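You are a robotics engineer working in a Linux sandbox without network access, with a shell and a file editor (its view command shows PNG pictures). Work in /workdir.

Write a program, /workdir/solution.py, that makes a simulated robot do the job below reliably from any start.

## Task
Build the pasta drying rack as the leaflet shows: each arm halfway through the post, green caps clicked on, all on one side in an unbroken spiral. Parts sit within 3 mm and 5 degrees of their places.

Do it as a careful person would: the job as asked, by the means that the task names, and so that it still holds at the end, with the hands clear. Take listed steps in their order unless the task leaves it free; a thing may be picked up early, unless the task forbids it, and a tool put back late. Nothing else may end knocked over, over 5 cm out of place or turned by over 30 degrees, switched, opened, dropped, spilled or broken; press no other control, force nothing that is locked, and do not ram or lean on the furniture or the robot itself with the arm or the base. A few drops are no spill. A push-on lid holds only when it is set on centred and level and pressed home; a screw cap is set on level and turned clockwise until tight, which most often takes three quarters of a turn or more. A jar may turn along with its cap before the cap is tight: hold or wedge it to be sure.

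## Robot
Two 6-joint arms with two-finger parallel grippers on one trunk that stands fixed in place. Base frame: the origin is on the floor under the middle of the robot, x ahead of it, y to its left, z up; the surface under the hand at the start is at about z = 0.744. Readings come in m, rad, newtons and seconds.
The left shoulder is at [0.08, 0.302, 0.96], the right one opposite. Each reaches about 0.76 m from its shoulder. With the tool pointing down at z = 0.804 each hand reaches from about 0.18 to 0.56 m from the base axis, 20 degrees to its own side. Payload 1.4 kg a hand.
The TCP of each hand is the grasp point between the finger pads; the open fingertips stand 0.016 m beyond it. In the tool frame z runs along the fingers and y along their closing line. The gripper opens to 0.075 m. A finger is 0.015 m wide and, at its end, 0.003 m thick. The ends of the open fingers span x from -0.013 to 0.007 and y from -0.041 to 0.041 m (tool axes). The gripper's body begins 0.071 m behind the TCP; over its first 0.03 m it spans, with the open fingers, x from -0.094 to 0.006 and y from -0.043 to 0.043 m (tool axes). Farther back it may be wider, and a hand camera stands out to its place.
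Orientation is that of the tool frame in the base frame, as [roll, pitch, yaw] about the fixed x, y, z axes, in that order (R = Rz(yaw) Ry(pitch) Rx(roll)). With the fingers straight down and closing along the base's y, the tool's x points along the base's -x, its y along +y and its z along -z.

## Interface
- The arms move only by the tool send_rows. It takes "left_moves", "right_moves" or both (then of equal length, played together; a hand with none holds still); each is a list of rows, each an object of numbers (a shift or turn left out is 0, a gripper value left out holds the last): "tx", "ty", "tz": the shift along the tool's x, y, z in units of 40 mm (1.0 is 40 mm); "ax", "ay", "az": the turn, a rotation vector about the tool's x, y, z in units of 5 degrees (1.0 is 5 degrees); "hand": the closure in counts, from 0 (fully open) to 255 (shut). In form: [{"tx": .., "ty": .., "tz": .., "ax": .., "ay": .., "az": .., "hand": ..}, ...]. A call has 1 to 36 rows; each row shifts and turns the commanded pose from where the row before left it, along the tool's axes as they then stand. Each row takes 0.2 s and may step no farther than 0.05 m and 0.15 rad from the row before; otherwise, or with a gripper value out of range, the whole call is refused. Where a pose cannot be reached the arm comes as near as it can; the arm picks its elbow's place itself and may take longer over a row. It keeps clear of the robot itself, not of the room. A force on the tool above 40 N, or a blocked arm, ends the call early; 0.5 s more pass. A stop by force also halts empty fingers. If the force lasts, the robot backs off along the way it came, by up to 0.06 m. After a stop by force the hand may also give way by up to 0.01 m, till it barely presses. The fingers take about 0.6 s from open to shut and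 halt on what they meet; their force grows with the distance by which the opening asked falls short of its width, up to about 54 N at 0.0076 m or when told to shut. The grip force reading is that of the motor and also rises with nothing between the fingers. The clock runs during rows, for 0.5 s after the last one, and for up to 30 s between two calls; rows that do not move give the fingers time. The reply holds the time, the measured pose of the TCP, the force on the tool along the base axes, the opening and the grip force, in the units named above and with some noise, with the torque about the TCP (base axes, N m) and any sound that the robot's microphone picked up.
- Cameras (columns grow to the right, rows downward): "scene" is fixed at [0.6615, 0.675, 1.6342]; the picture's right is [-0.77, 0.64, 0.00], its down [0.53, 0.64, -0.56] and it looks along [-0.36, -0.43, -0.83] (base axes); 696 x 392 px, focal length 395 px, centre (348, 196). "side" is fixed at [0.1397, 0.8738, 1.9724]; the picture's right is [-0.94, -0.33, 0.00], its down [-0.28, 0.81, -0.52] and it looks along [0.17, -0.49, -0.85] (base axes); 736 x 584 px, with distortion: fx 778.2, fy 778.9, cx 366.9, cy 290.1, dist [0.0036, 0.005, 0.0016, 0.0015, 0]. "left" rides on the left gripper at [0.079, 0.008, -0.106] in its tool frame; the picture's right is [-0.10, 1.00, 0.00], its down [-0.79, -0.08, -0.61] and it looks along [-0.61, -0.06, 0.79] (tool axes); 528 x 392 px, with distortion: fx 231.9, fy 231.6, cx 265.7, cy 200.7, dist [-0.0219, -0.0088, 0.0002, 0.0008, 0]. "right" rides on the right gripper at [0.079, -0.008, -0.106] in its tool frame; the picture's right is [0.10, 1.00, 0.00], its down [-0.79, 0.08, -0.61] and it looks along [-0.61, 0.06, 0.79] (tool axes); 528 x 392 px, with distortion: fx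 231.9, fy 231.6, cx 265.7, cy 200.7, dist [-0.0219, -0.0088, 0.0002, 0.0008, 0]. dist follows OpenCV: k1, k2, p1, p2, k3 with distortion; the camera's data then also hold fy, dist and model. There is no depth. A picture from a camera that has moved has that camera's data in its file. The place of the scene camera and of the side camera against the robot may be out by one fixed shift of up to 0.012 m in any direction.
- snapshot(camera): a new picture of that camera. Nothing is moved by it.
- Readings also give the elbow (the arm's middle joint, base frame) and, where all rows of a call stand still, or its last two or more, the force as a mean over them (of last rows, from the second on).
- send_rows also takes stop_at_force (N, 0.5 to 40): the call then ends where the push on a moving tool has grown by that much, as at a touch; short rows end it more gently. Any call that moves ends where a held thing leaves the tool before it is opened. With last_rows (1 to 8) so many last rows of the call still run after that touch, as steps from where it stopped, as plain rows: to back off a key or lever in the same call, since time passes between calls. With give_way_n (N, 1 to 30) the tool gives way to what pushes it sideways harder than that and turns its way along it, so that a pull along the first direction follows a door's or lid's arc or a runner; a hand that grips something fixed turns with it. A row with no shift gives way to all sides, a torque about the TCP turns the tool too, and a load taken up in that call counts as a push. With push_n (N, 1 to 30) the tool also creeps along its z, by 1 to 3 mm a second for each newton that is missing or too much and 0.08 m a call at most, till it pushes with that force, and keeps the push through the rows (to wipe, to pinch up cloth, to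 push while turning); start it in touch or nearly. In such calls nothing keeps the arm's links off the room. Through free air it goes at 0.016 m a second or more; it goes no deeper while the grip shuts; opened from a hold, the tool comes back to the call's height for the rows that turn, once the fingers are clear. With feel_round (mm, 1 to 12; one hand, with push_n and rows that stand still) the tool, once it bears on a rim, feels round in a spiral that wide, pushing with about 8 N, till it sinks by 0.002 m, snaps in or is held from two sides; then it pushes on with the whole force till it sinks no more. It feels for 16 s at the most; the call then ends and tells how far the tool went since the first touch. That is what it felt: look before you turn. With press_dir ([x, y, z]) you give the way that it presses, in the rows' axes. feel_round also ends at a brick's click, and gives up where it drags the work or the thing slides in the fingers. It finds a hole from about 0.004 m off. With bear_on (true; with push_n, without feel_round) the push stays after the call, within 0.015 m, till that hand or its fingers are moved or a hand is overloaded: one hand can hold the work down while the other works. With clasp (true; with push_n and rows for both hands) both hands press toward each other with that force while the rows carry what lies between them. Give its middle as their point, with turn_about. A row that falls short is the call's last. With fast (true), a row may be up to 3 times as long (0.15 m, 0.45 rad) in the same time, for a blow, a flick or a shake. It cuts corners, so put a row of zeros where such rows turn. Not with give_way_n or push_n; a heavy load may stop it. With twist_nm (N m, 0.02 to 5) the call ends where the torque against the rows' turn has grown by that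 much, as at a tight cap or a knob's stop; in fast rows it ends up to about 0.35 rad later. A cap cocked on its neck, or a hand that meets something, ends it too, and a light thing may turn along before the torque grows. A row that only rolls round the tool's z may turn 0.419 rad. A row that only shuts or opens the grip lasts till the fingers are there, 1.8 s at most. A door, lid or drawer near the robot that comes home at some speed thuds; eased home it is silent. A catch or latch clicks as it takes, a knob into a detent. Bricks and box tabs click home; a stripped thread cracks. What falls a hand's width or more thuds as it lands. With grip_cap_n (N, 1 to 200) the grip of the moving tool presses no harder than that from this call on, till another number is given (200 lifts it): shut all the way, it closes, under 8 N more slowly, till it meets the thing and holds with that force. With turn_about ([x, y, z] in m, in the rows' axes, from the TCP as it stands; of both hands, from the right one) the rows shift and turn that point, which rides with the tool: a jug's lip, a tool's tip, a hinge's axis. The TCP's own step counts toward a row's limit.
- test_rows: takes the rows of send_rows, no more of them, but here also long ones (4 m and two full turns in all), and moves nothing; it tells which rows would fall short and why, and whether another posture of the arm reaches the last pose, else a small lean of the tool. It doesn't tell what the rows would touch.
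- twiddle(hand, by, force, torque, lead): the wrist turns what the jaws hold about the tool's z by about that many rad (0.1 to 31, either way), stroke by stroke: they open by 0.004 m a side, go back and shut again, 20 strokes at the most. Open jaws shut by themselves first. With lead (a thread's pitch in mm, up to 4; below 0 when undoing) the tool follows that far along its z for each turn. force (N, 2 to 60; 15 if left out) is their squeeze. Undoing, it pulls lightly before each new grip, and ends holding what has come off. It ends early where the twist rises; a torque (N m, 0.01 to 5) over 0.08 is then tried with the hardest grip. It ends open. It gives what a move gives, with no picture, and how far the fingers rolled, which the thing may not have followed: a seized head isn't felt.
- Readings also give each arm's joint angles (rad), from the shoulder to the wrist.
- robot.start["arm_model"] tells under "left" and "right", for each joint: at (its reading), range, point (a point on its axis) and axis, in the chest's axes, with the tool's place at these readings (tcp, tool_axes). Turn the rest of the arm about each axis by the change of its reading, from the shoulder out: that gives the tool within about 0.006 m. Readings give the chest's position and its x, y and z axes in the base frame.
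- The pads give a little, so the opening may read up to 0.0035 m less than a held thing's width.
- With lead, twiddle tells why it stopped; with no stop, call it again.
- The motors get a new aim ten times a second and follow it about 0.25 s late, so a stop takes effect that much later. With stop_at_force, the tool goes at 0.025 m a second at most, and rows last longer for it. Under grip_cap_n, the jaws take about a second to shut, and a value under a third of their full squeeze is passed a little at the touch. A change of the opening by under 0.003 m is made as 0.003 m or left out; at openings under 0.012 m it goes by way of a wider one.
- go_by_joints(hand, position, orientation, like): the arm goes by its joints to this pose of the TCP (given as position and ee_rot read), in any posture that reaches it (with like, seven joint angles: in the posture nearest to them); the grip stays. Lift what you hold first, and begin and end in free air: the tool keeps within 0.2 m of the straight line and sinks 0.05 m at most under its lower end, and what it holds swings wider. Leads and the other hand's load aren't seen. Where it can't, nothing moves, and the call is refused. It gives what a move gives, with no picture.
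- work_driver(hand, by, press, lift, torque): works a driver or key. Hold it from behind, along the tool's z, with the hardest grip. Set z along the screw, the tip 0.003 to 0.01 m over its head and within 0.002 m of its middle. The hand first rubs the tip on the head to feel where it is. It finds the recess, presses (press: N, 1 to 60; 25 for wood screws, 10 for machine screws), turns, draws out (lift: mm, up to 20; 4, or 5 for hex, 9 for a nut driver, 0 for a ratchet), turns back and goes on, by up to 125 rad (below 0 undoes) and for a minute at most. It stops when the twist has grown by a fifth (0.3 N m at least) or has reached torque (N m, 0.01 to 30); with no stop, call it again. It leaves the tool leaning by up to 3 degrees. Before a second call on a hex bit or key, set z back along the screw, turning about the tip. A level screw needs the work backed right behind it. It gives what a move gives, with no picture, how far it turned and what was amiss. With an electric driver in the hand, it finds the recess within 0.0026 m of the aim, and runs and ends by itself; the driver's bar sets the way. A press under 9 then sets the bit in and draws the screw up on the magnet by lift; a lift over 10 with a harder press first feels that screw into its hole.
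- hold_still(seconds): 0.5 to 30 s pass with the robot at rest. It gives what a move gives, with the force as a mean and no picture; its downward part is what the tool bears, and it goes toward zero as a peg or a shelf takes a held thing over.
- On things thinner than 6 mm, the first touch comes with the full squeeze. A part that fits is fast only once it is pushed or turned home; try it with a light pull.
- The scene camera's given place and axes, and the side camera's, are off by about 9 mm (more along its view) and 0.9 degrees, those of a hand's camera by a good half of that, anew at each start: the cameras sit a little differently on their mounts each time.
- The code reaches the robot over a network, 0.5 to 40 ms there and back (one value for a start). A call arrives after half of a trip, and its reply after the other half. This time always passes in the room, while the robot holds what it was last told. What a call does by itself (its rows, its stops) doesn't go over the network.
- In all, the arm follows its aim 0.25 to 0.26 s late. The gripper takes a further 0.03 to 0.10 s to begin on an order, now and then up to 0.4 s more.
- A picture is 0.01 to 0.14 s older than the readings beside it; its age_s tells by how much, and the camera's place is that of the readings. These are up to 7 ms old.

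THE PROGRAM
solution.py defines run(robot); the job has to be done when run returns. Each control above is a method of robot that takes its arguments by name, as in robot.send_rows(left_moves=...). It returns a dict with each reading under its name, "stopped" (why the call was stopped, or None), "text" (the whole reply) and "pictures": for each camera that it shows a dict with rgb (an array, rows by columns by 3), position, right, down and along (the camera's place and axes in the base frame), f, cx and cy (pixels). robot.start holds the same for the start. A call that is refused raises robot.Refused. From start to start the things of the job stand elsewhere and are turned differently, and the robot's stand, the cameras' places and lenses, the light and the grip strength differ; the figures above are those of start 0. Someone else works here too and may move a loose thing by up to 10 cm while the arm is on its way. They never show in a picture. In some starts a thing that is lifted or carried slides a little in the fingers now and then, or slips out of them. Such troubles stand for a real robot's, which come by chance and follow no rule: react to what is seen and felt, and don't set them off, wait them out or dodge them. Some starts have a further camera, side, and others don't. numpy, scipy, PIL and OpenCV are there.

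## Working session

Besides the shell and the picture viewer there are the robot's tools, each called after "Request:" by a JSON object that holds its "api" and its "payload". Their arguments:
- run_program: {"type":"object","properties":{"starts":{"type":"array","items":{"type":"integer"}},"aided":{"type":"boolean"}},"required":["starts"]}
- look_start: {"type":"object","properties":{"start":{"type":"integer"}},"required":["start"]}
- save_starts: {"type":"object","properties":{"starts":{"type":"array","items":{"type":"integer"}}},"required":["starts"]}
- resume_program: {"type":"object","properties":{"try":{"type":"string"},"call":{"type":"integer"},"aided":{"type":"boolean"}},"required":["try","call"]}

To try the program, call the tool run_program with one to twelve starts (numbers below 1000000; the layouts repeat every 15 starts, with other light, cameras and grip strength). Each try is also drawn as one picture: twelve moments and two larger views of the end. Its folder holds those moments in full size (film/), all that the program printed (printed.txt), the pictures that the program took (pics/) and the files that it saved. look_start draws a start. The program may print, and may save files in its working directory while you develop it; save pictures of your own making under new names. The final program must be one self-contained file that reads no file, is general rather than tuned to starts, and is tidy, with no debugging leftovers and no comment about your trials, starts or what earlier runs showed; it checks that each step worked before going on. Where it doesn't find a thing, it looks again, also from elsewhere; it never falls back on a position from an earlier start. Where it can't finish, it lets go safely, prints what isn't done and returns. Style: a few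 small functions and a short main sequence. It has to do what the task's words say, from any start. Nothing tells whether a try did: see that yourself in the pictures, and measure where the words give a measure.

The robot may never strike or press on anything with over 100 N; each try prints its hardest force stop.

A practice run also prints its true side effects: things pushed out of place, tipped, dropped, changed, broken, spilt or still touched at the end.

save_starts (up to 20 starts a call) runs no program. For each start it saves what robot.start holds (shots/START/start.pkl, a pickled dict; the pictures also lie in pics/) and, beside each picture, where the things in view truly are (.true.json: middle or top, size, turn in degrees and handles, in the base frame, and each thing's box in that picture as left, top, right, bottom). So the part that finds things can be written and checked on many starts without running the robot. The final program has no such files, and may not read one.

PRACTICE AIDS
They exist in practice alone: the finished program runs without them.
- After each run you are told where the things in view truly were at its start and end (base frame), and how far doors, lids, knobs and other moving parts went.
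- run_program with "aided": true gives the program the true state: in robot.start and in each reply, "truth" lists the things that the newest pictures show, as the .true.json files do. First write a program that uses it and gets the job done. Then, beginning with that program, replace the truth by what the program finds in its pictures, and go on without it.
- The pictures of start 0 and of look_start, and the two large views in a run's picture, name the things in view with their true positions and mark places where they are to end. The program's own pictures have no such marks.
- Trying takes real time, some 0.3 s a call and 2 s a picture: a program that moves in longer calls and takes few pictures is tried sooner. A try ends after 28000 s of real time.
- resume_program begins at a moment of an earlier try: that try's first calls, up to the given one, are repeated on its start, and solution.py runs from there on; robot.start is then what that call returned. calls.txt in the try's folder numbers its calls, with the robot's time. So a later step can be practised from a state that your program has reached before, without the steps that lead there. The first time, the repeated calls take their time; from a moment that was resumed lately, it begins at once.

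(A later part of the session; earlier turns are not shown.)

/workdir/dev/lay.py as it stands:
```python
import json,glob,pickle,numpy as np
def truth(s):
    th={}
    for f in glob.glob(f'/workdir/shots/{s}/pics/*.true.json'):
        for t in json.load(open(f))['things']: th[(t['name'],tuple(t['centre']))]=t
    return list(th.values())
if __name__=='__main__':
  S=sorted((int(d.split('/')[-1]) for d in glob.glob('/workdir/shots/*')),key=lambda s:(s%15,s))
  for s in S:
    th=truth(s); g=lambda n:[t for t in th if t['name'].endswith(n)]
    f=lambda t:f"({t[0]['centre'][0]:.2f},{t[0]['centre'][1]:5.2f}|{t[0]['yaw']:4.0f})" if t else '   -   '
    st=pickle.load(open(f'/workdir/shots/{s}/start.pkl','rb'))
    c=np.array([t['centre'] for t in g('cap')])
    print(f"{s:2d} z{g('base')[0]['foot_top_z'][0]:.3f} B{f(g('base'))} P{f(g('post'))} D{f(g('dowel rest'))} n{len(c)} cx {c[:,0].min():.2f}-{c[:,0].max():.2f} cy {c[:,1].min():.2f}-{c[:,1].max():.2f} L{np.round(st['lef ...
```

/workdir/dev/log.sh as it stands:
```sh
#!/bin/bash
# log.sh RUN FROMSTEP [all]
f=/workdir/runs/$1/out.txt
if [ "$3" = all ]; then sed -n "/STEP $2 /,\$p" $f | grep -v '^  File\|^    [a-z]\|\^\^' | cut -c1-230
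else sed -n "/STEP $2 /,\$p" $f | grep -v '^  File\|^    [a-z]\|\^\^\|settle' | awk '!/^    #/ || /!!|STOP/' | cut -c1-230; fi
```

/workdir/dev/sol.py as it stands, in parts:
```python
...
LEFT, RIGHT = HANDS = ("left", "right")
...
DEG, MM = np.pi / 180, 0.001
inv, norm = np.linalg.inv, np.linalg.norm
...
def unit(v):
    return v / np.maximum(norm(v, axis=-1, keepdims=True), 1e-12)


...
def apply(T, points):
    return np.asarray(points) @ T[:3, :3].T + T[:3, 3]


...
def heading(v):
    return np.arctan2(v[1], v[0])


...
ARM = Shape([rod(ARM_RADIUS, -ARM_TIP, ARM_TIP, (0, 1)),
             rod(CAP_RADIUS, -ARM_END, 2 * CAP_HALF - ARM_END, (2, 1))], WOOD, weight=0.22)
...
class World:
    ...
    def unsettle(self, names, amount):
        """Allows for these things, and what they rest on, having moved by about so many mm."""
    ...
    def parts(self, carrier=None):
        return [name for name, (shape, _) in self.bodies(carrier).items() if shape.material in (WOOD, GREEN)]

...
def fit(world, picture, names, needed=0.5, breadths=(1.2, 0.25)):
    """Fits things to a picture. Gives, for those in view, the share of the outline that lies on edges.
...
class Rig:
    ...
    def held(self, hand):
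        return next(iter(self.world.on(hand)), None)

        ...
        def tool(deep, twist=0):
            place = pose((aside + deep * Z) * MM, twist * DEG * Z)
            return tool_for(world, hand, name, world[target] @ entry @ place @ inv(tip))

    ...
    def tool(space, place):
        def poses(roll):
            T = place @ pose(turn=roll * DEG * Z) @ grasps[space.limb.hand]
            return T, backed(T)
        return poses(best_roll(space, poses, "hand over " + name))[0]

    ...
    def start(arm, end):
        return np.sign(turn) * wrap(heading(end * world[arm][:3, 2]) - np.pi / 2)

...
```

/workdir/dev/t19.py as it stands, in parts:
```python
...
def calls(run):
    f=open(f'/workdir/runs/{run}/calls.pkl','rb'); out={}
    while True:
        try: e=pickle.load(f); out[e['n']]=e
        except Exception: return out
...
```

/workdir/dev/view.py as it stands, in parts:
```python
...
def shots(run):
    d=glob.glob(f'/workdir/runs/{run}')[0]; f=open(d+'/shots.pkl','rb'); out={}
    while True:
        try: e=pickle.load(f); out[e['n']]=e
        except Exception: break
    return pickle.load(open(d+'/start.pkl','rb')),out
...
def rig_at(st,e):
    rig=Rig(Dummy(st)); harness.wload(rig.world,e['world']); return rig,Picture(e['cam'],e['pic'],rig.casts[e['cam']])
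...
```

```bash
cd /workdir && dev/log.sh 022_start18 7 all | head -70
```

```text
STEP 7 mount_arm [2] call 214 t 304 real 439
ARM 2 106
  best take an arm (16, 0)
    #215 t305 send r n2 [ 476.5 -126.2  966. ] F [0.1, 0.7, -1.4] w 0.0436
    #216 t308 send r n13 [ 361.4 -253.5  805.4] F [1.9, 0.9, -0.9] w 0.0436
   see#217 right b:91 p:72 a0:63 | b[0,0,-2]y-60t0 p[1,-1,-2]y-150t0
    #218 t310 send r n5 [ 373.3 -257.3  785. ] F [-2.3, 0.8, 0.8] w 0.0436
   see#219 right b:94 p:47 | b[0,0,-2]y-60t0 p[1,0,-2]y-150t0
    #220 t312 send r n5 [ 383.5 -258.   761.7] F [-1.3, 0.3, 0.8] w 0.0436
   settle right [-0.7 -0.2  0.1]
    #221 t313 send r n2 [ 384.3 -257.1  761.7] F [-1.8, -0.5, 0.9] w 0.0187
    #222 t314 send r n6 [ 385.1 -257.5  811.5] F [0.7, 1.1, -2.0] w 0.0187
  best thread arm 2 (20, 2)
    #223 t319 send r n18 [ 605.5 -275.3  945.4] F [-8.9, 2.3, -2.4] w 0.0187
   see#224 right b:83 p:90 a0:71 a1:97 a2:91 | b[0,0,-2]y-60t0 p[1,-1,-2]y-150t0 a2[4,-1,-7]
    #225 t324 send l n15 [ 436.8  -20.4 1030.4] F [2.7, 0.7, 1.1] w 0.0439
   see#226 left  p:92 a0:87 a1:97 a2:89 | p[1,0,-2]y-150t0 a2[3,-1,-4]
    #227 t325 send r n2 [ 601.6 -265.   942.5] F [3.6, -0.8, -0.3] w 0.0187
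    #228 t326 send l n1 [ 427.7  -14.9 1035. ] F [5.0, -3.5, 1.7] w 0.0439
   see#229 left  p:97 a0:91 a1:99 a2:94 | p[1,0,-2]y-150t0 a2[2,0,-3]
    #230 t327 send r n1 [ 601.1 -259.9  945.1] F [3.5, -0.8, 0.8] w 0.0187
    #231 t328 send r n1 [ 600.  -255.2  944.7] F [4.1, -1.3, 0.6] w 0.0187
   see#232 left  p:98 a0:92 a1:98 a2:89 | p[1,0,-2]y-150t0 a2[3,0,-3]
   settle right [-0.3  1.  -1.2]
    #233 t328 send r n1 [ 599.9 -253.4  946.6] F [-3.0, 0.1, -1.4] w 0.0187
   settle right [-2.4 -0.   0.6]
    #234 t329 send r n1 [ 600.9 -253.3  945.8] F [1.7, -0.5, 0.8] w 0.0187
   settle right [-0.8 -0.7  0.4]
    #235 t330 send r n1 [ 600.4 -254.3  943.8] F [-7.1, 0.2, -0.4] w 0.0187
   settle right [ 0.9  1.1 -0.2]
    #236 t331 send r n1 [ 600.4 -253.7  943.7] F [-6.1, 0.2, -2.4] w 0.0187
   settle right [1.2 1.2 0.1]
    #237 t331 send r n1 [ 601.  -253.7  944.7] F [-2.1, 0.2, -0.3] w 0.0187
   settle right [-0.3 -0.2  0.3]
    #238 t332 send r n1 [ 598.4 -249.1  941.7] F [8.4, -1.2, 1.1] w 0.0187
    #239 t334 send r n7 [ 597.1 -239.1  944.2] F [-3.3, 0.4, -1.1] w 0.0187
   see#240 left  p:98 a0:94 a1:100 a2:97 | p[1,-1,-2]y-150t0 a2[2,0,-3]
   dab [-0.2 -0.2 -2.7] [1.5 1.  2. ] [ 1.6  0.  12. ] [ 0.1 -0.7 11.2 -0.5 -0.7  0.4]
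    #241 t336 send r n3 [ 590.5 -228.5  944.3] F [8.5, -0.1, 1.2] w 0.0187
   see#242 left  p:98 a0:92 a1:99 a2:99 | p[1,0,-2]y-151t0 a2[2,-2,-3]
  thread 25 [ 0.9  0.  -1.   0.1 -0.  -0.3]
    #243 t338 send r n5 [ 584.3 -203.5  943.6] F [3.2, -0.5, 0.1] w 0.0187
   see#244 left  p:97 a0:87 a1:98 a2:100 | p[1,0,-2]y-151t0 a2[1,-1,-2]
  thread 50 [-0.1  0.8 -0.   0.  -0.8  0. ]
    #245 t340 send r n6 [ 576.1 -168.9  944.9] F [-3.0, -0.3, -1.4] w 0.0187
   see#246 left  p:97 a0:91 a1:99 a2:96 | p[1,-1,-2]y-150t0 a2[0,-1,-2]
  thread 85 [-1.3  0.6  1.2  0.1 -0.7 -0. ]
    #247 t342 send r n6 [ 575.1 -155.1  951.8] F [0.5, -4.4, 1.8] w 0.0187
   see#248 left  p:91 a0:91 a1:98 a2:97 | p[1,-1,-3]y-150t3 a2[1,1,-3]
  thread 120 [  0.1   0.2 -26.5   1.1   0.2  -2.5]
SETBACK arm 2 is stuck on its way through the post ['mount_arm', 'thread_arm']
    #249 t344 send r n10 [ 606.5 -273.5  942.9] F [-8.6, 2.0, -1.5] w 0.0187
    #250 t345 send l n1 [ 426.3  -14.9 1033.8] F [2.9, -0.7, 1.1] w 0.0439
    #251 t349 send l n15 [ 276.9  379.3 1062.5] F [1.6, -0.3, 0.1] w 0.0439
    #252 t350 go_b r n0 [ 606.9 -273.1  943. ] F [-0.2, -0.3, 0.5] w 0.0187
    #253 t354 send r n20 [ 282.  -375.4 1058.6] F [0.9, 0.2, 1.1] w 0.0187
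   see#254 scene b:92 p:42 a0:24 a1:78 a2:94 | b[0,0,-2]y-60t0 p[4,4,-2]y-150t0 a2[-2,-5,-3]
   see#255 side  b:100 p:77 a0:86 a1:58 a2:96 | b[0,-2,-2]y-60t0 p[3,3,-1]y-150t0 a2[-1,-4,-2]
   see#256 left  b:85 p:62 a0:75 a1:55 | b[1,-2,-2]y-60t0 p[3,3,-1]y-150t0
   see#257 right b:79 p:100 a1:5 a2:100 | b[1,-2,-2]y-60t0 p[3,3,-1]y-150t0 a2[0,-3,-2]
ARM 2 104
  best thread arm 2 (27, 2)
    #258 t357 go_b r n0 [ 281.7 -375.2 1058.5] F [-0.9, 0.5, -1.2] w 0.0187
    #259 t361 send r n20 [ 606.2 -273.4  958.9] F [-8.1, 0.9, -2.9] w 0.0187
   see#260 right b:77 p:33 c2:0 a0:33 a1:61 a2:88 | b[1,-1,-2]y-60t0 p[3,3,-2]y-150t0 a2[3,-1,-7]
    #261 t366 send l n17 [617.9  70.  992.6] F [-7.1, 0.7, -0.6] w 0.0439
   see#262 left  p:78 a0:40 a1:16 a2:100 a3:32 | p[2,3,-1]y-150t0 a2[1,-2,-2]
    #263 t368 send r n3 [ 600.6 -256.3  956.1] F [4.4, -1.1, 0.1] w 0.0187
    #264 t373 send l n21 [ 459.5   -3.3 1034.7] F [4.3, -4.0, 1.9] w 0.0439
   see#265 left  p:70 a0:89 a1:71 a2:93 | p[1,0,-2]y-150t0 a2[2,-3,-1]
```

```bash
cd /workdir && cat dev/view.py dev/zoom.py dev/mock.py; cat runs/022_start18/printed.txt | head -40
```

```text
"""python3 view.py RUN "[call numbers]" cols scale [fit|raw|pre] [crop]: overlays of the program's pictures -> tmp/a.png"""
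from cal import *
import cal,harness,glob
def shots(run):
    d=glob.glob(f'/workdir/runs/{run}')[0]; f=open(d+'/shots.pkl','rb'); out={}
    while True:
        try: e=pickle.load(f); out[e['n']]=e
        except Exception: break
    return pickle.load(open(d+'/start.pkl','rb')),out
class Dummy:
    def __init__(s,st): s.start=st
def rig_at(st,e):
    rig=Rig(Dummy(st)); harness.wload(rig.world,e['world']); return rig,Picture(e['cam'],e['pic'],rig.casts[e['cam']])
if __name__=='__main__':
    ims=[]; mode=sys.argv[5] if len(sys.argv)>5 else 'fit'; sc=float(sys.argv[4]); crop=eval(sys.argv[6]) if len(sys.argv)>6 else None
    for run,idx in zip(sys.argv[1].split(','),sys.argv[2].split(';')):
      st,S=shots(run)
      for n in eval(idx):
        rig,p=rig_at(st,S[n]); w=rig.world
        if mode=='pre': dots(p,Outline(w,p,w.parts()).pixels,(0,255,255))
        if mode=='fit': fit(w,p,[k for k in w.parts()],0.0)
        im=canvas(p)
        if crop: im=im[crop[1]*3:crop[3]*3,crop[0]*3:crop[2]*3]
        im=cv2.resize(im,None,fx=sc/3,fy=sc/3,interpolation=cv2.INTER_AREA); cv2.putText(im,f'{run[-8:]} #{n} {S[n]["cam"]}',(3,14),0,.5,(0,255,255),1); ims.append(im)
    sheet(ims,int(sys.argv[3]))
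def hit(w,p,name,px,z):
    T=inv(w[name])@w[p.camera]; xy=cv2.undistortPoints(np.array([[px]],float),np.array([[p.focal[0],0,p.centre[0]],[0,p.focal[1],p.centre[1]],[0,0,1]]),np.array(p.distortion,float))[0,0]
    d=T[:3,:3]@np.r_[xy,1]; return (T[:3,3]+d*(z*MM-T[2,3])/d[2])/MM
"""zoom.py RUNS "[n..];[n..]" cols name "point(mm)" halfwidth_px [pre|raw|fit]"""
from view import *
ims=[]; R=int(sys.argv[6]); mode=sys.argv[7] if len(sys.argv)>7 else 'raw'; K=max(2,round(200/R)); cal.SC=K
for run,idx in zip(sys.argv[1].split(','),sys.argv[2].split(';')):
    st,S=shots(run)
    for n in eval(idx):
        rig,p=rig_at(st,S[n]); w=rig.world; name=sys.argv[4]
        if name in HANDS: name=w.parts(name)[0]
        if mode=='pre': dots(p,Outline(w,p,w.parts()).pixels,(0,255,255))
        if mode=='fit': fit(w,p,w.parts(),0.)
        c=p.project(apply(inv(w[p.camera])@w[name],[np.array(eval(sys.argv[5]))*MM]))[0]
        im=cv2.getRectSubPix(canvas(p),(2*R*K,2*R*K),tuple((c+.5)*K)); im=np.uint8(np.clip(im*(230/np.percentile(im,97)),0,255))
        if w[p.camera][2,1]>0: im=im[::-1,::-1].copy()
        cv2.putText(im,f'{run[-8:]} #{n} {S[n]["cam"]}',(3,14),0,.5,(0,255,255),1); ims.append(im)
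sheet(ims,int(sys.argv[3]))
"""kinematics-only dry run of the planning on saved starts: python3 mock.py "[starts]" [v]"""
from cal import *
import cal,types,traceback,harness,os
from lay import truth
sol.TRACE=lambda *a:0
class Fake:
    Refused=RuntimeError
    def __init__(s,st):
        s.start=st; s.aim={h:tool_reading(st,h) for h in HANDS}; s.q={h:joints(FOOT[h],s.aim[h]) for h in HANDS}; s.w=dict.fromkeys(HANDS,.075); s.t=0; s.n=0
    def reply(s,text=''):
        r=dict(stopped=None,text=text,time_s=s.t); s.n+=1
        for h in HANDS:
            T=link_poses(FOOT[h],s.q[h])[-1]; r[h+'_position']=T[:3,3]; r[h+'_ee_rot']=Rotation.from_matrix(T[:3,:3]).as_euler('xyz'); r[h+'_grip_width']=s.w[h]; r[h+'_joint angles']=s.q[h]; r[h+'_ft_force']=[0,0,0]
        return r
    def go_by_joints(s,hand,position,orientation,**k): s.aim[hand]=link_poses(FOOT[hand],s.q[hand])[-1]; return s.reply()
    def hold_still(s,seconds): s.t+=seconds; return s.reply()
    def send_rows(s,**kw):
        for h in HANDS:
            for r in kw.get(h+'_moves',[]):
                v=np.array([r.get(k,0) for k in('tx','ty','tz','ax','ay','az')])*np.repeat([.04,5*DEG],3); assert norm(v[:3])<.05 and norm(v[3:])<.15,v
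                s.aim[h]=s.aim[h]@pose(v[:3],v[3:]); a=joints(FOOT[h],s.aim[h]); s.q[h]=np.clip(s.q[h],a-STICTION,a+STICTION); s.t+=.2
                if 'hand' in r: s.w[h]=.075*(1-r['hand']/255)
        s.t+=.5; return s.reply('snap' if len(kw)==2 else '')
def make(s):
    st=pickle.load(open(f'/workdir/shots/{s}/start.pkl','rb')); rig=Rig(Fake(st)); w=rig.world; f=f'/workdir/tmp/mock{s}.pkl'
    if not os.path.exists(f):
        for c in ["scene","side","left","right"]*2: study(rig,Picture(c,st['pictures'][c],rig.casts[c]),AS_LAID_OUT)
        for t in truth(s):
            if t['name']=='drying rack post' and missing(w,['post']): w.put('post','table',pose([*t['centre'][:2],0],(t['yaw']+90)*DEG*Z)@lying_post(33,[90])[0])
        for c,t in zip(CAPS,[t for t in truth(s) if t['name']=='arm end cap']): w.put(c,'table',pose([*t['centre'][:2],.011]))
        rig.terrain.add(w,Picture('scene',st['pictures']['scene'],rig.casts['scene']))
        pickle.dump((harness.wstate(w),rig.terrain.__dict__),open(f,'wb'))
    a,rig.terrain.__dict__=pickle.load(open(f,'rb')); harness.wload(w,a)
    if w['arm 0'][0,2]<0: w.put('arm rest','table',w.frames['arm rest'].local@pose(turn=np.pi*Z)); print('flipped',end=' ')
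    rig.terrain.bare|=grown(footprint(w.bodies('table').values()),.045); rig.terrain.add(w,Picture('scene',st['pictures']['scene'],rig.casts['scene']))
    return rig
def check(rig,camera,names,moved=1,if_in_view=0):
    if not names or if_in_view: return
    rig.robot.t+=.5; w=rig.world; o=Outline(w,Picture(camera,rig.robot.start['pictures'][camera]),names); w.covariance*=.3
    bad=[n for i,n in enumerate(names) if (o.owners==i).sum()<6]
    if bad: raise Setback(f'unseen {bad} by {camera}')
grip0=Rig.grip
def grip(rig,hand,width):
    grip0(rig,hand,width or (.038 if rig.limbs[hand].width>.06 else .02)); rig.limbs[hand].shut=width==0; return rig.limbs[hand].width
def feel(rig,hand,camera,target,entry,tip,depth,force):
    w=rig.world; rig.check(camera,[rig.held(hand),target]); rig.glide(hand,tool_for(w,hand,rig.held(hand),w[target]@entry@pose(.008*Z)@inv(tip)))
def patch():
    Rig.check=check; Rig.grip=grip; sol.feel_in=feel; Limb.strain=lambda *a:0; Rig.picture=lambda *a:0; sol.TRIES=1
    keep={}
    def mr(rig,cap,d):
        keep.update({c:rig.world.frames[c].local for c in awkward_caps(rig)}); keep[cap]=pose(d)@keep[cap]
    def sv(rig,*a,**k):
        park(rig,*HANDS)
        while keep: c,T=keep.popitem(); rig.world.put(c,'table',T)
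    sol.survey=sv; sol.MOCK_RAKE=mr
if __name__=='__main__':
  patch(); fit0=sol.fit
  for s in eval(sys.argv[1]):
    sol.fit=fit0; sol.LOG=lambda *a:0; t=time.time(); rig=make(s); L=[]; sol.fit=lambda *a,**k:0
    sol.LOG=lambda *a:L.append(a) if a[0].strip() not in('settle','find','centre','centre end','thread','swing','squeeze','post miss','slide') else 0
    try:
        for i,(step,*args) in enumerate(sol.STEPS): L.append(('STEP',i,round(rig.robot.t),round(time.time()-t))); step(rig,*args)
        res='OK'
    except Setback as e: res=f'step {i} {e} @'+'>'.join(f.name for f in traceback.extract_tb(e.__traceback__)[1:] if f.name not in('persist','best_of','<lambda>'))
    if len(sys.argv)>2: print(' '.join(('\n' if a[0]=='STEP' else '')+' '.join(map(str,a)) for a in L))
    print(s,res,'t',round(rig.robot.t),'n',rig.robot.n,'cpu',round(time.time()-t),*[np.hstack(a[1:]).astype(int) for a in L if a[0]=='spot'],[a[1:] for a in L if a[0]=='ARM'][:1],[a[1] for a in L if a[0]=='turn' and abs(a[1])>5],*[a for a in L if a[0]=='rake'],'over',sum('hand over' in str(a) for a in L)//3,'moved',sum('put down' in str(a) for a in L),'low',[(a[1],a[2][0]) for a in L if 'best' in a[0] and a[2][0]<7],flush=True)
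END
```

```bash
cd /workdir && dev/log.sh 022_start80 11 all | grep -v settle | sed -n 20,75p
```

```text
    #504 t727 send r n5 [ 571.7 -131.6  960. ] F [0.0, -1.1, 0.7] w 0.0437
   see#505 right b:98 p:85 a0:69 a1:97 a2:66 | b[-3,0,0]y-20t0 p[-3,-1,2]y-109t0
    #506 t729 send r n5 [ 578.4 -120.1  939.7] F [1.9, -0.1, 1.0] w 0.0437
    #507 t730 send r n1 [ 578.6 -118.9  937.9] F [0.0, -0.3, 0.8] w 0.0437
    #508 t731 send r n2 [ 579.4 -118.9  936.6] F [-1.3, -0.8, 0.5] w 0.0186
    #509 t735 send l n16 [575.  109.4 932.4] F [-3.7, -0.2, 0.3] w 0.0185
  swing -52.2 -51.7 [-2.4 -1.3  0.2]
    #510 t736 send l n2 [568.7 111.1 933.6] F [3.5, -0.2, 0.5] w 0.0185
  swing 3.0 3.2 [ 0.8 -0.2  0.5]
    #511 t737 send l n2 [569.2 112.3 932.7] F [1.4, 0.5, -1.4] w 0.0445
    #512 t739 send l n6 [556.2 160.5 936.4] F [1.1, -0.4, -0.4] w 0.0445
    #513 t744 send l n19 [ 503.5  120.4 1017.3] F [8.1, 0.5, 3.1] w 0.0445
   see#514 left  b:100 p:95 c0:100 c1:100 c2:100 a0:93 a1:90 a2:99 | b[-1,2,0]y-65t0 p[-2,-1,2]y-157t0
  centre 3.1
    #515 t745 send r n1 [ 470.2 -126.6  935.1] F [1.4, 1.1, 0.1] w 0.0187
   see#516 left  b:100 p:95 c0:100 c2:96 a0:94 a1:89 a2:99 | b[-1,1,0]y-65t0 p[-2,0,2]y-157t0 a1[-2,0,1]
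  centre -0.5
    #517 t746 send r n2 [ 469.7 -126.5  935.2] F [1.8, 1.0, 0.0] w 0.0437
    #518 t748 send r n6 [ 439.9 -132.8  974.8] F [4.6, 3.3, 1.5] w 0.0437
   see#519 left  b:100 p:97 c0:100 c1:100 c2:96 a0:91 a1:93 a2:99 | b[-2,1,0]y-65t0 p[-2,0,1]y-157t0
  centre end -0.4
    #520 t752 send l n17 [ 280.5  378.6 1060.5] F [4.3, 1.8, 3.6] w 0.0445
turn -84
  best turn the rack (1000, 5)
  best turn the rack (1000, 0)
    #521 t757 send r n15 [ 284.  -378.3 1060.8] F [0.9, -0.1, 0.2] w 0.0437
    #522 t758 send l n2 [ 280.4  378.6 1060.3] F [0.6, 0.8, 2.2] w 0.0445
    #523 t763 send l n23 [445.2 102.8 969. ] F [-1.5, 3.2, 0.8] w 0.0445
   see#524 left  b:100 p:92 c0:84 c2:100 a0:86 a1:96 a2:92 | b[-2,0,0]y-65t0 p[-1,-1,2]y-157t0
    #525 t765 send l n5 [470.7 107.7 963.6] F [-2.1, 1.1, 0.3] w 0.0445
   see#526 left  b:100 p:100 c0:78 a0:66 a1:96 a2:91 | b[-2,0,0]y-65t0 p[-1,0,2]y-157t0
    #527 t767 send l n5 [496.  116.4 960.2] F [-0.3, -1.2, 2.0] w 0.0445
    #528 t767 send l n1 [494.9 116.2 956.3] F [-0.2, -1.1, 2.8] w 0.0445
    #529 t768 send l n2 [494.4 117.3 955.7] F [0.6, -0.7, 1.1] w 0.0187
    #530 t769 send r n2 [ 284.  -379.1 1061.3] F [0.8, 0.9, -1.3] w 0.0437
    #531 t774 send r n19 [ 540.9 -165.2 1000.3] F [-2.8, -0.3, -1.6] w 0.0437
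   see#532 right b:99 p:89 c2:69 a0:92 a1:96 a2:96 | b[-3,0,0]y-65t0 p[-3,-2,1]y-157t0
    #533 t776 send r n5 [ 542.6 -148.   978.3] F [1.7, -0.5, 0.9] w 0.0437
   see#534 right b:98 p:90 c2:73 a0:90 a1:88 a2:98 | b[-3,0,0]y-65t0 p[-3,-2,2]y-157t0
    #535 t778 send r n5 [ 545.5 -132.7  962.7] F [0.2, -0.4, 0.5] w 0.0437
    #536 t778 send r n1 [ 546.3 -131.5  960.9] F [7.6, -0.4, 3.2] w 0.0437
    #537 t780 send r n2 [ 545.7 -132.2  958.4] F [2.4, -0.4, 1.6] w 0.0186
    #538 t785 send l n26 [640.4  20.5 959.4] F [-6.0, 3.6, 2.0] w 0.0187
  swing -86.9 -86.4 [-4.1 -2.1  0.1]
    #539 t786 send l n2 [638.5  27.  959.2] F [3.8, -1.6, 0.7] w 0.0187
  swing 3.0 3.4 [-0.3 -0.7  0.1]
    #540 t788 send l n2 [638.4  27.7 958.9] F [3.4, 0.0, -0.5] w 0.0437
    #541 t789 send l n6 [617.4  72.6 965.4] F [2.6, 0.6, -0.1] w 0.0437
    #542 t793 send l n15 [ 486.9   82.8 1043.3] F [-0.1, 0.6, -1.0] w 0.0437
   see#543 left  b:100 p:94 c0:91 c1:40 a0:77 a1:95 a2:90 | b[-5,2,0]y-146t0 p[-4,0,1]y122t0
  centre -5.0
    #544 t794 send r n1 [399.3 -42.3 960.7] F [-3.4, -3.9, -1.6] w 0.0187
    #545 t795 send r n1 [399.2 -42.3 960.8] F [-1.8, -2.1, -1.0] w 0.0187
    #546 t796 send r n1 [399.9 -42.4 960.2] F [1.3, 3.4, 1.6] w 0.0187
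   see#547 left  b:100 p:94 c1:44 a0:84 a1:93 a2:95 | b[-5,2,0]y-146t0 p[-4,0,1]y122t0 a2[-6,-1,0]
  centre -1.5
```

```bash
cd /workdir && for r in 34 55; do grep -B7 'SETBACK.*stuck' runs/022_start$r/out.txt | cut -c1-170; done
```

```text
  thread 85 [-0.4  0.5 -1.5  0.2  0.5 -0.6]
    #220 t308 send r n6 [560.3 -72.9 903.7] F [-1.9, -1.3, -1.0] w 0.0186
   see#221 left  b:100 p:89 a0:93 | b[2,1,-2]y95t0 p[4,-1,0]y-85t0 a0[7,-2,-3]
  thread 120 [ 2.5 -0.6 -1.7 -0.3  1.1  0.6]
    #222 t310 send r n6 [554.8 -55.9 904.6] F [0.8, -2.1, 0.6] w 0.0186
   see#223 left  b:100 p:91 a0:89 | b[1,1,-2]y95t0 p[4,-1,-1]y-85t2 a0[8,-1,-3]
  thread 151 [  4.4  -0.2 -19.3   1.4   1.7  -1.6]
SETBACK arm 0 is stuck on its way through the post ['mount_first_arm', 'mount_arm', 'thread_arm']
--
  thread 25 [-0.8  1.3  1.  -0.3 -0.5  0. ]
    #364 t495 send r n5 [ 575.8 -146.2  952.1] F [-0.1, -2.0, -0.4] w 0.0186
   see#365 left  p:92 a0:91 a1:97 a2:93 | p[5,0,-1]y-146t1 a2[2,0,-1]
  thread 50 [-1.8  2.2 -4.1  0.1 -0.5 -1.3]
    #366 t497 send r n6 [ 578.5 -136.   960. ] F [-3.7, -6.6, 1.9] w 0.0187
   see#367 left  p:90 a0:84 a1:97 a2:91 | p[4,0,-1]y-145t3 a2[5,-1,-2]
  thread 85 [  0.2   1.  -40.8   1.4   0.8  -2.4]
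SETBACK arm 2 is stuck on its way through the post ['mount_arm', 'thread_arm']
--
  thread 25 [ 0.1  0.4 -1.4 -0.2 -0.3 -0.1]
    #396 t535 send r n5 [ 581.1 -140.2  950.6] F [6.7, 0.0, 1.5] w 0.0187
   see#397 left  p:77 a0:88 a1:96 a2:96 | p[2,1,0]y-145t0 a2[2,-1,-1]
  thread 50 [ 0.4  0.8  0.   0.3 -0.4 -0.4]
    #398 t537 send r n6 [ 580.  -130.3  959.8] F [3.1, -4.0, 3.1] w 0.0187
   see#399 left  p:86 a0:93 a1:93 a2:96 | p[3,0,0]y-145t3 a2[4,0,-1]
  thread 85 [  0.6   0.5 -34.2   1.2   0.1  -2.8]
SETBACK arm 2 is stuck on its way through the post ['mount_arm', 'thread_arm']
   dab [ 0.2 -0.3 -3.1] [-0.6 -1.6  1.1] [-3.4  0.3 13. ] [-1.6 -0.1 13.4 -0.4  0.5 -0.3]
    #667 t873 send r n3 [ 587.9 -256.9 1007.3] F [2.0, 0.0, 0.1] w 0.0185
   see#668 left  p:94 c1:100 a0:91 a1:96 a3:93 a4:93 a5:92 | p[-2,-5,0]y124t0 a1[-1,-9,0]
  thread 25 [ 0.2  0.1 -0.2  0.  -0.6 -0.2]
    #669 t875 send r n5 [ 581.4 -240.2 1015. ] F [3.5, -1.1, 2.2] w 0.0189
   see#670 left  p:93 c1:78 a0:83 a1:100 a3:93 a4:90 a5:90 | p[-2,-5,-1]y125t2 a1[-1,-7,-1]
  thread 50 [ -0.8   2.3 -15.    1.5   0.1  -2. ]
SETBACK arm 1 is stuck on its way through the post ['mount_arm', 'thread_arm']
```

```bash
cd /workdir && grep -n SETBACK runs/022_start80/out.txt | cut -c1-200; awk '/SETBACK.*stuck/{c++} c>=1' runs/022_start80/out.txt | grep -v settle | head -75 | cut -c1-170
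```

```text
81:SETBACK cap 4 did not show where expected ['gather_caps', 'pick', 'take_hold', 'check']
906:SETBACK arm 3 is stuck on its way through the post ['mount_arm', 'thread_arm']
941:SETBACK arm 3 is stuck on its way through the post ['mount_arm', 'thread_arm']
947:SETBACK the right arm did not get where it was sent ['recover', 'survey', 'park', 'travel', 'follow']
SETBACK arm 3 is stuck on its way through the post ['mount_arm', 'thread_arm']
    #583 t840 send r n7 [ 329.3 -235.8  983.4] F [0.7, 1.8, 0.8] w 0.0187
    #584 t841 send l n1 [ 421.6   16.9 1021.8] F [-5.9, -0.2, -1.5] w 0.0437
    #585 t846 send l n21 [ 282.2  379.5 1059.5] F [2.9, 0.6, 0.5] w 0.0437
    #586 t849 send r n12 [ 284.4 -377.8 1061.7] F [-4.2, 0.1, -5.0] w 0.0187
   see#587 scene b:100 a3:93 | b[-2,0,0]y-146t0 a3[-5,-2,-1]
   see#588 side  b:100 p:38 c0:29 c1:44 c2:14 a0:66 a1:87 a2:71 a3:99 | b[-4,-1,0]y-146t0 p[0,1,2]y124t0 a3[-7,-2,0]
   see#589 left  b:100 p:100 c0:57 a2:91 | b[-4,-1,0]y-146t0 p[0,1,2]y124t0
   see#590 right b:100 p:100 c1:50 c2:86 a0:55 a1:71 a3:98 | b[-3,-1,0]y-146t0 p[0,1,2]y124t0 a3[-6,-3,0]
ARM 3 51
  best thread arm 3 (30, 0)
    #591 t854 send r n12 [ 341.4 -240.1  991.8] F [-0.7, 0.0, 1.5] w 0.0187
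   see#592 right b:81 a3:94 | b[-3,-1,0]y-146t0 a3[-5,-1,1]
    #593 t859 send l n21 [ 421.2    5.2 1028. ] F [-0.7, 0.6, 0.6] w 0.0437
   see#594 left  p:21 a1:67 a2:48 a3:92 | p[0,1,1]y124t0 a3[-6,-3,1]
   see#594 left  a1:100 a2:99 p:87 | p[-4,-3,1]y124t0
    #595 t861 send r n2 [ 344.5 -234.   982.2] F [0.9, 1.5, 1.9] w 0.0186
    #596 t862 send l n1 [ 421.9   12.9 1025.4] F [-2.3, -0.7, -0.3] w 0.0437
   see#597 left  p:75 a1:96 a2:100 a3:98 | p[-4,-3,1]y124t0 a3[-6,-3,1]
    #598 t863 send r n1 [ 347.3 -230.5  982.5] F [-2.6, -0.8, -2.5] w 0.0186
    #599 t864 send r n1 [ 350.6 -226.8  983.8] F [-5.3, 0.6, -3.1] w 0.0186
   see#600 left  p:73 a1:96 a2:99 a3:99 | p[-4,-3,1]y124t0 a3[-5,-4,1]
    #601 t865 send r n1 [ 351.3 -225.3  983. ] F [-1.2, -1.0, -0.7] w 0.0186
    #602 t865 send r n1 [ 355.6 -221.   983.9] F [-1.0, -0.5, -1.1] w 0.0186
    #603 t867 send r n7 [ 360.5 -214.3  984.7] F [-1.8, -0.7, -2.1] w 0.0186
   see#604 left  p:77 a1:100 a2:96 a3:97 | p[-4,-3,1]y124t0 a3[-5,-4,2]
   dab [ 0.2  0.4 -2.6] [-1.4 -0.2  3.4] [-2.4 -0.7 11.6] [-2.  -0.4 11.2 -0.  -0.1 -0.3]
    #605 t869 send r n3 [ 367.1 -204.9  983.8] F [-3.7, -1.4, -2.6] w 0.0186
   see#606 left  p:79 a1:96 a2:96 a3:100 | p[-4,-3,1]y124t0 a3[-7,-4,2]
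  thread 25 [-0.8  0.6 -3.8 -0.1  0.  -0.1]
    #607 t871 send r n5 [ 377.  -189.9  984.7] F [-3.9, -3.1, 1.8] w 0.0187
   see#608 left  p:91 a1:100 a2:98 a3:97 | p[-4,-2,1]y124t2 a3[-7,-4,1]
  thread 50 [  3.3   1.2 -19.6   0.1  -2.3   0.1]
SETBACK arm 3 is stuck on its way through the post ['mount_arm', 'thread_arm']
    #609 t873 send r n6 [ 354.5 -224.6  991. ] F [4.2, 4.5, -3.8] w 0.0187
    #610 t874 send l n1 [ 422.3   15.3 1023.8] F [-8.5, -2.4, -2.6] w 0.0437
    #611 t878 send l n21 [ 281.3  379.1 1059.2] F [-0.6, 0.4, -0.9] w 0.0437
    #612 t879 go_b r n0 [ 355.1 -222.3  989.6] F [3.6, 1.0, -0.9] w 0.0187
    #613 t882 send r n12 [ 283.9 -351.7 1055.2] F [-0.6, 4.6, -6.5] w 0.0247
SETBACK the right arm did not get where it was sent ['recover', 'survey', 'park', 'travel', 'follow']
Traceback (most recent call last):
  File "/workdir/dev/harness.py", line 62, in run_dev
    persist(rig,step,*args)
    ~~~~~~~^^^^^^^^^^^^^^^^
  File "solution.py", line 2079, in persist
    raise reason
  File "solution.py", line 2074, in persist
    recover(rig)
    ~~~~~~~^^^^^
  File "solution.py", line 2066, in recover
    survey(rig, loose_things(rig.world))
    ~~~~~~^^^^^^^^^^^^^^^^^^^^^^^^^^^^^^
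  File "solution.py", line 1209, in survey
    park(rig, *HANDS)
    ~~~~^^^^^^^^^^^^^
  File "solution.py", line 1179, in park
    rig.travel(hand, lookout(hand, 20, 0.23, 1.06, 76))
    ~~~~~~~~~~^^^^^^^^^^^^^^^^^^^^^^^^^^^^^^^^^^^^^^^^^
  File "solution.py", line 1077, in travel
    self.follow({hand: np.vstack(rows)}, {})
    ~~~~~~~~~~~^^^^^^^^^^^^^^^^^^^^^^^^^^^^^
  File "solution.py", line 1063, in follow
    raise Setback(f"the {hand} arm did not get where it was sent")
<run_path>.Setback: the right arm did not get where it was sent
```

```bash
cd /workdir/dev && cat > t30.py <<'E'
from view import *
for run,ns in [('022_start18',[244,246,248]),('022_start34',[219,221,223,363,365,367,397,399]),('022_start55',[668,670]),('022_start80',[604,606,608])]:
    st,S=shots(run)
    for n in ns:
        rig,p=rig_at(st,S[n]); w=rig.world; a=rig.held(RIGHT)
        w.unsettle([a,'post'],2); fit(w,p,w.parts())
        c=apply(w[a],ARM.centre); t=min([t for t in S[n]['truth'] if t['name'].endswith('arm')],key=lambda t:norm(c-t['centre'])); P=[t for t in S[n]['truth'] if t['name'].endswith('post')][0]
        d=w[a][:3,2]; tz=w[RIGHT][:3,2]; side=unit(np.cross(Z,d))
        print(run[-2:],n,'arm pitch',round(np.arcsin(d[2])/DEG,1),'hd',round(heading(d)/DEG,1),'post lean fw/side',np.round([w['post'][:3,2]@unit(d*[1,1,0])/DEG,w['post'][:3,2]@side/DEG],1),'tool(fw,side,z)',np.round([tz@d,tz@side,tz[2]],2),'| true',t['yaw'],t['tilt'],np.round(np.array(t['centre'])*1e3),'post',P['yaw'],P['tilt'],np.round(np.array(P['centre'])*1e3))
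print(t,P)
E
python3 t30.py
```

```text
   left  p:97 a0:86 a1:98 a2:100 a3:96 a4:81 a5:80
18 244 arm pitch 1.7 hd 104.9 post lean fw/side [-1.  -0.8] tool(fw,side,z) [ 0.42 -0.44 -0.78] | true 14.0 88 [550. -85. 947.] post -151.0 0 [523.  17. 901.]
   left  p:97 a0:91 a1:99 a2:96 a3:96 a4:82 a5:78
18 246 arm pitch 1.7 hd 104.9 post lean fw/side [-1.  -1.1] tool(fw,side,z) [ 0.41 -0.44 -0.78] | true 14.0 89 [542. -50. 949.] post -150.0 0 [524.  18. 901.]
   left  p:92 a0:92 a1:98 a2:96 a3:97 a4:87 a5:81
18 248 arm pitch -0.7 hd 103.5 post lean fw/side [ 1.1 -2.4] tool(fw,side,z) [ 0.4  -0.46 -0.8 ] | true 15.0 90 [543. -37. 952.] post -150.0 3 [526.  23. 902.]
   left  b:100 p:86 a0:97 a1:100 a2:99 a3:83 a4:70 a5:63
34 219 arm pitch 0.7 hd 108.8 post lean fw/side [-0.9 -1.3] tool(fw,side,z) [ 0.42 -0.77 -0.47] | true 18.0 89 [527.   9. 905.] post -84.0 1 [505.  75. 904.]
   left  b:100 p:89 a0:95 a1:100 a2:95 a3:85 a4:75 a5:61
34 221 arm pitch 0.3 hd 108.5 post lean fw/side [-1.1 -0.9] tool(fw,side,z) [ 0.44 -0.76 -0.48] | true 18.0 89 [515.  42. 906.] post -85.0 0 [504.  74. 904.]
   left  b:100 p:91 a0:89 a1:100 a2:95 a3:79 a4:76 a5:63
34 223 arm pitch -0.4 hd 106.7 post lean fw/side [ 0.8 -2.2] tool(fw,side,z) [ 0.45 -0.76 -0.47] | true 18.0 90 [512.  58. 906.] post -85.0 2 [505.  79. 905.]
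   left  p:91 a0:90 a1:91 a2:97 a3:98 a4:97 a5:76
34 363 arm pitch 1.5 hd 108.2 post lean fw/side [-1.3 -1.1] tool(fw,side,z) [ 0.42 -0.44 -0.78] | true 17.0 89 [541. -48. 950.] post -146.0 0 [501.  74. 904.]
   left  p:93 a0:91 a1:97 a2:93 a3:100 a4:97 a5:75
34 365 arm pitch 1.3 hd 108.0 post lean fw/side [-0.8 -2.1] tool(fw,side,z) [ 0.42 -0.44 -0.78] | true 17.0 89 [537. -29. 952.] post -146.0 1 [502.  76. 904.]
   left  p:90 a0:80 a1:96 a2:92 a3:100 a4:100 a5:76
34 367 arm pitch -1.4 hd 107.3 post lean fw/side [ 1.4 -3.1] tool(fw,side,z) [ 0.37 -0.46 -0.82] | true 19.0 91 [539. -21. 956.] post -145.0 3 [503.  81. 905.]
   left  p:78 a0:88 a1:94 a2:99 a4:100 a5:96
34 397 arm pitch 1.5 hd 109.8 post lean fw/side [-1.  -0.5] tool(fw,side,z) [ 0.39 -0.46 -0.79] | true 19.0 89 [538. -24. 951.] post -145.0 0 [502.  74. 904.]
   left  p:88 a0:93 a1:93 a2:96 a4:100 a5:100
34 399 arm pitch -0.8 hd 108.8 post lean fw/side [ 1.3 -1.7] tool(fw,side,z) [ 0.36 -0.48 -0.8 ] | true 20.0 91 [538. -16. 956.] post -145.0 3 [503.  80. 905.]
   left  p:94 c1:86 a0:100 a1:96 a3:92 a4:93 a5:92
55 668 arm pitch 1.5 hd 111.9 post lean fw/side [-0.9 -0.1] tool(fw,side,z) [-0.09 -0.5  -0.86] | true 21.0 89 [ 539. -136. 1016.] post 124.0 0 [491. -17. 898.]
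   left  p:93 c1:78 a0:83 a1:100 a3:93 a4:90 a5:90
55 670 arm pitch -0.2 hd 110.9 post lean fw/side [ 0.9 -0.9] tool(fw,side,z) [-0.09 -0.51 -0.85] | true 21.0 90 [ 534. -119. 1021.] post 125.0 2 [491. -12. 899.]
   left  p:80 a1:100 a2:97 a3:98
80 604 arm pitch 0.1 hd 51.5 post lean fw/side [0.  0.2] tool(fw,side,z) [ 0.4  -0.01 -0.92] | true -38.0 90 [ 435. -117.  980.] post 124.0 0 [523.  -6. 906.]
   left  p:79 a1:96 a2:96 a3:100
80 606 arm pitch -0.0 hd 51.6 post lean fw/side [0.  0.2] tool(fw,side,z) [ 0.4  -0.01 -0.92] | true -38.0 90 [ 442. -109.  979.] post 124.0 0 [523.  -6. 906.]
   left  p:91 a1:100 a2:98 a3:97
80 608 arm pitch 0.1 hd 51.2 post lean fw/side [ 2.2 -0.1] tool(fw,side,z) [ 0.37  0.   -0.93] | true -39.0 90 [453. -95. 981.] post 124.0 2 [527.  -2. 907.]
{'name': 'drying rack arm', 'centre': [0.453, -0.095, 0.981], 'size': [0.02, 0.02, 0.272], 'yaw': -39.0, 'tilt': 90, 'foot_top_z': [0.969, 0.992]} {'name': 'drying rack post', 'centre': [0.527, -0.002, 0.907], 'size': [0.038, 0.038, 0.295], 'yaw': 124.0, 'tilt': 2, 'foot_top_z': [0.759, 1.055]}
```

```bash
cd /workdir/dev && cat > moved.py <<'E'
"""moved.py RUNGLOB: things whose true place changed between two pictures while no hand was near; slips of held things"""
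import pickle,sys,glob,numpy as np
from numpy.linalg import norm
def load(f):
    f=open(f,'rb')
    while True:
        try: yield pickle.load(f)
        except Exception: return
for d in sorted(glob.glob('/workdir/runs/'+sys.argv[1])):
    C=list(load(d+'/calls.pkl')); known=[dict(t,n=0) for t in pickle.load(open(d+'/start.pkl','rb')).get('truth') or []]; out=[]
    for e in load(d+'/shots.pkl'):
        T=e['truth'] or []; new=[]
        for t in T:
            m=[k for k in known if k['name']==t['name'] and norm(np.subtract(k['centre'],t['centre']))<.008]
            if m: m[0].update(t,n=e['n'])
            else: new.append(t)
        for t in new:
            cand=[k for k in known if k['name']==t['name'] and k['n']<e['n']]
            if not cand or (t['name'].endswith(('cap','arm')) and sum(k['name']==t['name'] for k in known)<6): known.append(dict(t,n=e['n'])); continue
            k=min(cand,key=lambda k:norm(np.subtract(k['centre'],t['centre'])))
            P=np.array([c['r'][h+'_position'] for c in C if k['n']-2<=c['n']<=e['n'] for h in('left','right')]).reshape(-1,3)
            r=max(t['size'])/2+.03
            if t['centre'][2]<.8 and len(P) and norm(P-k['centre'],axis=1).min()>r and norm(P-t['centre'],axis=1).min()>r and k['centre'][2]<.8:
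                out.append(f"#{k['n']}-{e['n']} {t['name']} {np.round(np.array(k['centre'])*1e3).astype(int).tolist()}+{np.round(np.subtract(t['centre'],k['centre'])*1e3).astype(int).tolist()} y{k.get('yaw')}>{t.get('yaw')}")
            k.update(t,n=e['n'])
    print(d.split('/')[-1],*out,sep='\n   ')
E
python3 moved.py '02[012]_*'
```

```text
020_start1
020_start10
020_start13
020_start2
020_start30
   #650-654 arm end cap [515, 321, 750]+[13, 55, 0] y65.0>67.0
020_start7
021_start0
021_start1
022_start16
022_start18
   #93-98 arm end cap [816, 335, 755]+[-48, -15, 0] y152.0>158.0
   #103-108 arm end cap [768, 320, 755]+[-46, -22, 0] y158.0>163.0
022_start21
022_start27
022_start28
   #131-136 arm end cap [761, 175, 758]+[-49, 16, 0] y-129.0>-124.0
   #141-146 arm end cap [761, 104, 758]+[-49, 20, 0] y-31.0>-13.0
022_start34
   #159-164 arm end cap [767, 360, 759]+[-52, -11, 0] y-159.0>-173.0
022_start55
022_start58
022_start80
   #20-24 arm end cap [737, 334, 761]+[67, -38, 0] y-166.0>-166.0
   #24-26 arm end cap [804, 296, 761]+[9, -5, 0] y-166.0>-167.0
   #108-113 arm end cap [777, 235, 761]+[-53, -9, 0] y-147.0>-142.0
   #118-123 arm end cap [813, 291, 761]+[-51, -15, 0] y-167.0>-174.0
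   #128-133 arm end cap [762, 276, 761]+[-54, -3, 0] y-174.0>175.0
   #138-143 arm end cap [819, 160, 761]+[-54, -8, 0] y112.0>104.0
   #148-153 arm end cap [724, 226, 761]+[-42, -13, 0] y-142.0>-129.0
   #148-153 arm end cap [708, 273, 761]+[-49, -18, 0] y175.0>-174.0
   #148-153 arm end cap [765, 152, 761]+[-51, 1, 0] y104.0>123.0
022_start81
```

```bash
cd /workdir && dev/log.sh 022_start21 2 all | head -30; sed -n 68,84p runs/022_start80/out.txt | cut -c1-200
```

```text
STEP 2 mount_post [] call 47 t 59 real 80
  best take the post (12, 2)
    #48 t61 send l n2 [527.4 358.5 810.1] F [0.8, 0.6, -0.5] w 0.0679
    #49 t65 send l n13 [533.8 200.5 822.4] F [1.5, -0.5, 1.2] w 0.0679
   see#50 left  b:93 p:88 | b[-4,-2,-10]y-172t0 p[-2,0,-10]y-84t90
    #51 t66 send l n1 [538.8 198.4 809.9] F [-6.2, 0.6, -0.5] w 0.0679
   see#52 left  b:93 p:88 | b[-4,-2,-10]y-172t0 p[-2,0,-10]y-84t90
    #53 t68 send l n5 [540.8 196.9 785.5] F [4.4, -0.4, 1.1] w 0.0679
   see#54 left  b:93 p:95 c5:0 | b[-4,-2,-10]y-172t0 p[-2,0,-10]y-84t90
    #55 t69 send l n5 [541.3 196.3 762. ] F [-3.3, 0.9, 2.3] w 0.0679
   settle left [-1.8  0.4 -1. ]
    #56 t70 send l n1 [540.5 197.4 762. ] F [-11.1, 0.9, 1.0] w 0.0679
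   settle left [-0.9  0.8 -1. ]
    #57 t71 send l n1 [541.1 196.2 761.9] F [-6.2, 2.1, 0.9] w 0.0679
   settle left [-1.6  0.3 -0.9]
    #58 t72 send l n2 [541.8 195.7 762.2] F [11.1, -1.2, 1.0] w 0.0527
SETBACK the left fingers did not get hold of post ['mount_post', 'take_post', 'pick', 'take_hold']
    #59 t73 send r n1 [ 280.6 -371.7 1061.1] F [1.5, -2.3, 1.6] w 0.075
    #60 t74 send l n2 [542.2 194.9 762.4] F [3.9, -1.0, 2.5] w 0.0676
    #61 t76 send l n6 [542.2 196.4 809.5] F [-3.9, 0.7, 0.1] w 0.0676
    #62 t79 send l n13 [ 287.2  384.  1052.8] F [2.4, 1.2, 2.4] w 0.0676
   see#63 scene b:100 p:94 | b[-4,-2,-10]y-172t0 p[-2,0,-10]y-84t90
   see#64 side  b:100 p:88 | b[-4,-3,-10]y-172t0 p[-3,0,-10]y-84t90
   see#65 left  b:100 p:93 | b[-4,-3,-10]y-172t0 p[-3,0,-10]y-84t90
   see#66 right b:99 | b[-4,-3,-10]y-172t0
  best take the post (9, 2)
    #67 t82 send l n2 [ 287.3  384.  1052.8] F [1.5, 1.2, 1.4] w 0.0676
    #68 t85 send l n13 [539.2 200.7 812.4] F [3.5, 0.1, -0.7] w 0.0676
   see#69 left  b:88 p:85 | b[-4,-3,-11]y-172t0 p[-2,-2,-11]y-84t90
    #70 t87 send l n5 [539.  196.2 782.8] F [-5.1, 1.3, 0.2] w 0.0676
    #21 t29 send r n7 [ 276.8 -376.2 1058.9] F [3.5, -0.9, 3.6] w 0.075
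spot [515. -10.] 19 190
STEP 1 gather_caps [] call 21 t 29 real 46
  best move cap 4 (15, 3)
    #22 t30 send l n2 [ 476.8  369.  1085.1] F [-2.4, -0.2, -2.0] w 0.0439
    #23 t33 send l n11 [694.9 327.  796.1] F [1.3, 0.6, 0.9] w 0.0439
   see#24 left  c4:0 | 
   see#24 left  c4:17 | 
   see#24 left   | 
    #25 t36 send l n6 [760.1 288.7 795.1] F [-11.1, 0.2, 1.0] w 0.0439
   see#26 left  c1:23 c4:0 c5:14 | 
   see#26 left  c4:23 | 
   see#26 left  c4:32 | 
SETBACK cap 4 did not show where expected ['gather_caps', 'pick', 'take_hold', 'check']
    #27 t36 send r n1 [ 278.8 -375.4 1058.2] F [-1.8, -0.2, -1.5] w 0.075
    #28 t37 send l n1 [758.9 285.5 794.8] F [7.4, -0.5, -1.1] w 0.0439
    #29 t41 send l n17 [ 277.6  374.2 1058.2] F [1.5, -0.1, 1.7] w 0.0439
```

```bash
cd /workdir/dev && python3 view.py 022_start21 "[52,54,65,64]" 2 1.3 raw; python3 - <<'E'
import pickle
st=pickle.load(open('/workdir/runs/022_start21/start.pkl','rb'))
for t in st['truth']:
    if 'post' in t['name'] or 'rest' in t['name'] or 'saddle' in t['name']: print(t)
E
```

```text
{'name': 'drying rack post', 'centre': [0.527, 0.201, 0.776], 'size': [0.038, 0.038, 0.295], 'yaw': -84.0, 'tilt': 90, 'foot_top_z': [0.757, 0.796]}
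{'name': 'post rest', 'centre': [0.537, 0.202, 0.76], 'size': [0.054, 0.18, 0.033], 'yaw': -84.0, 'tilt': 0, 'foot_top_z': [0.743, 0.776]}
```

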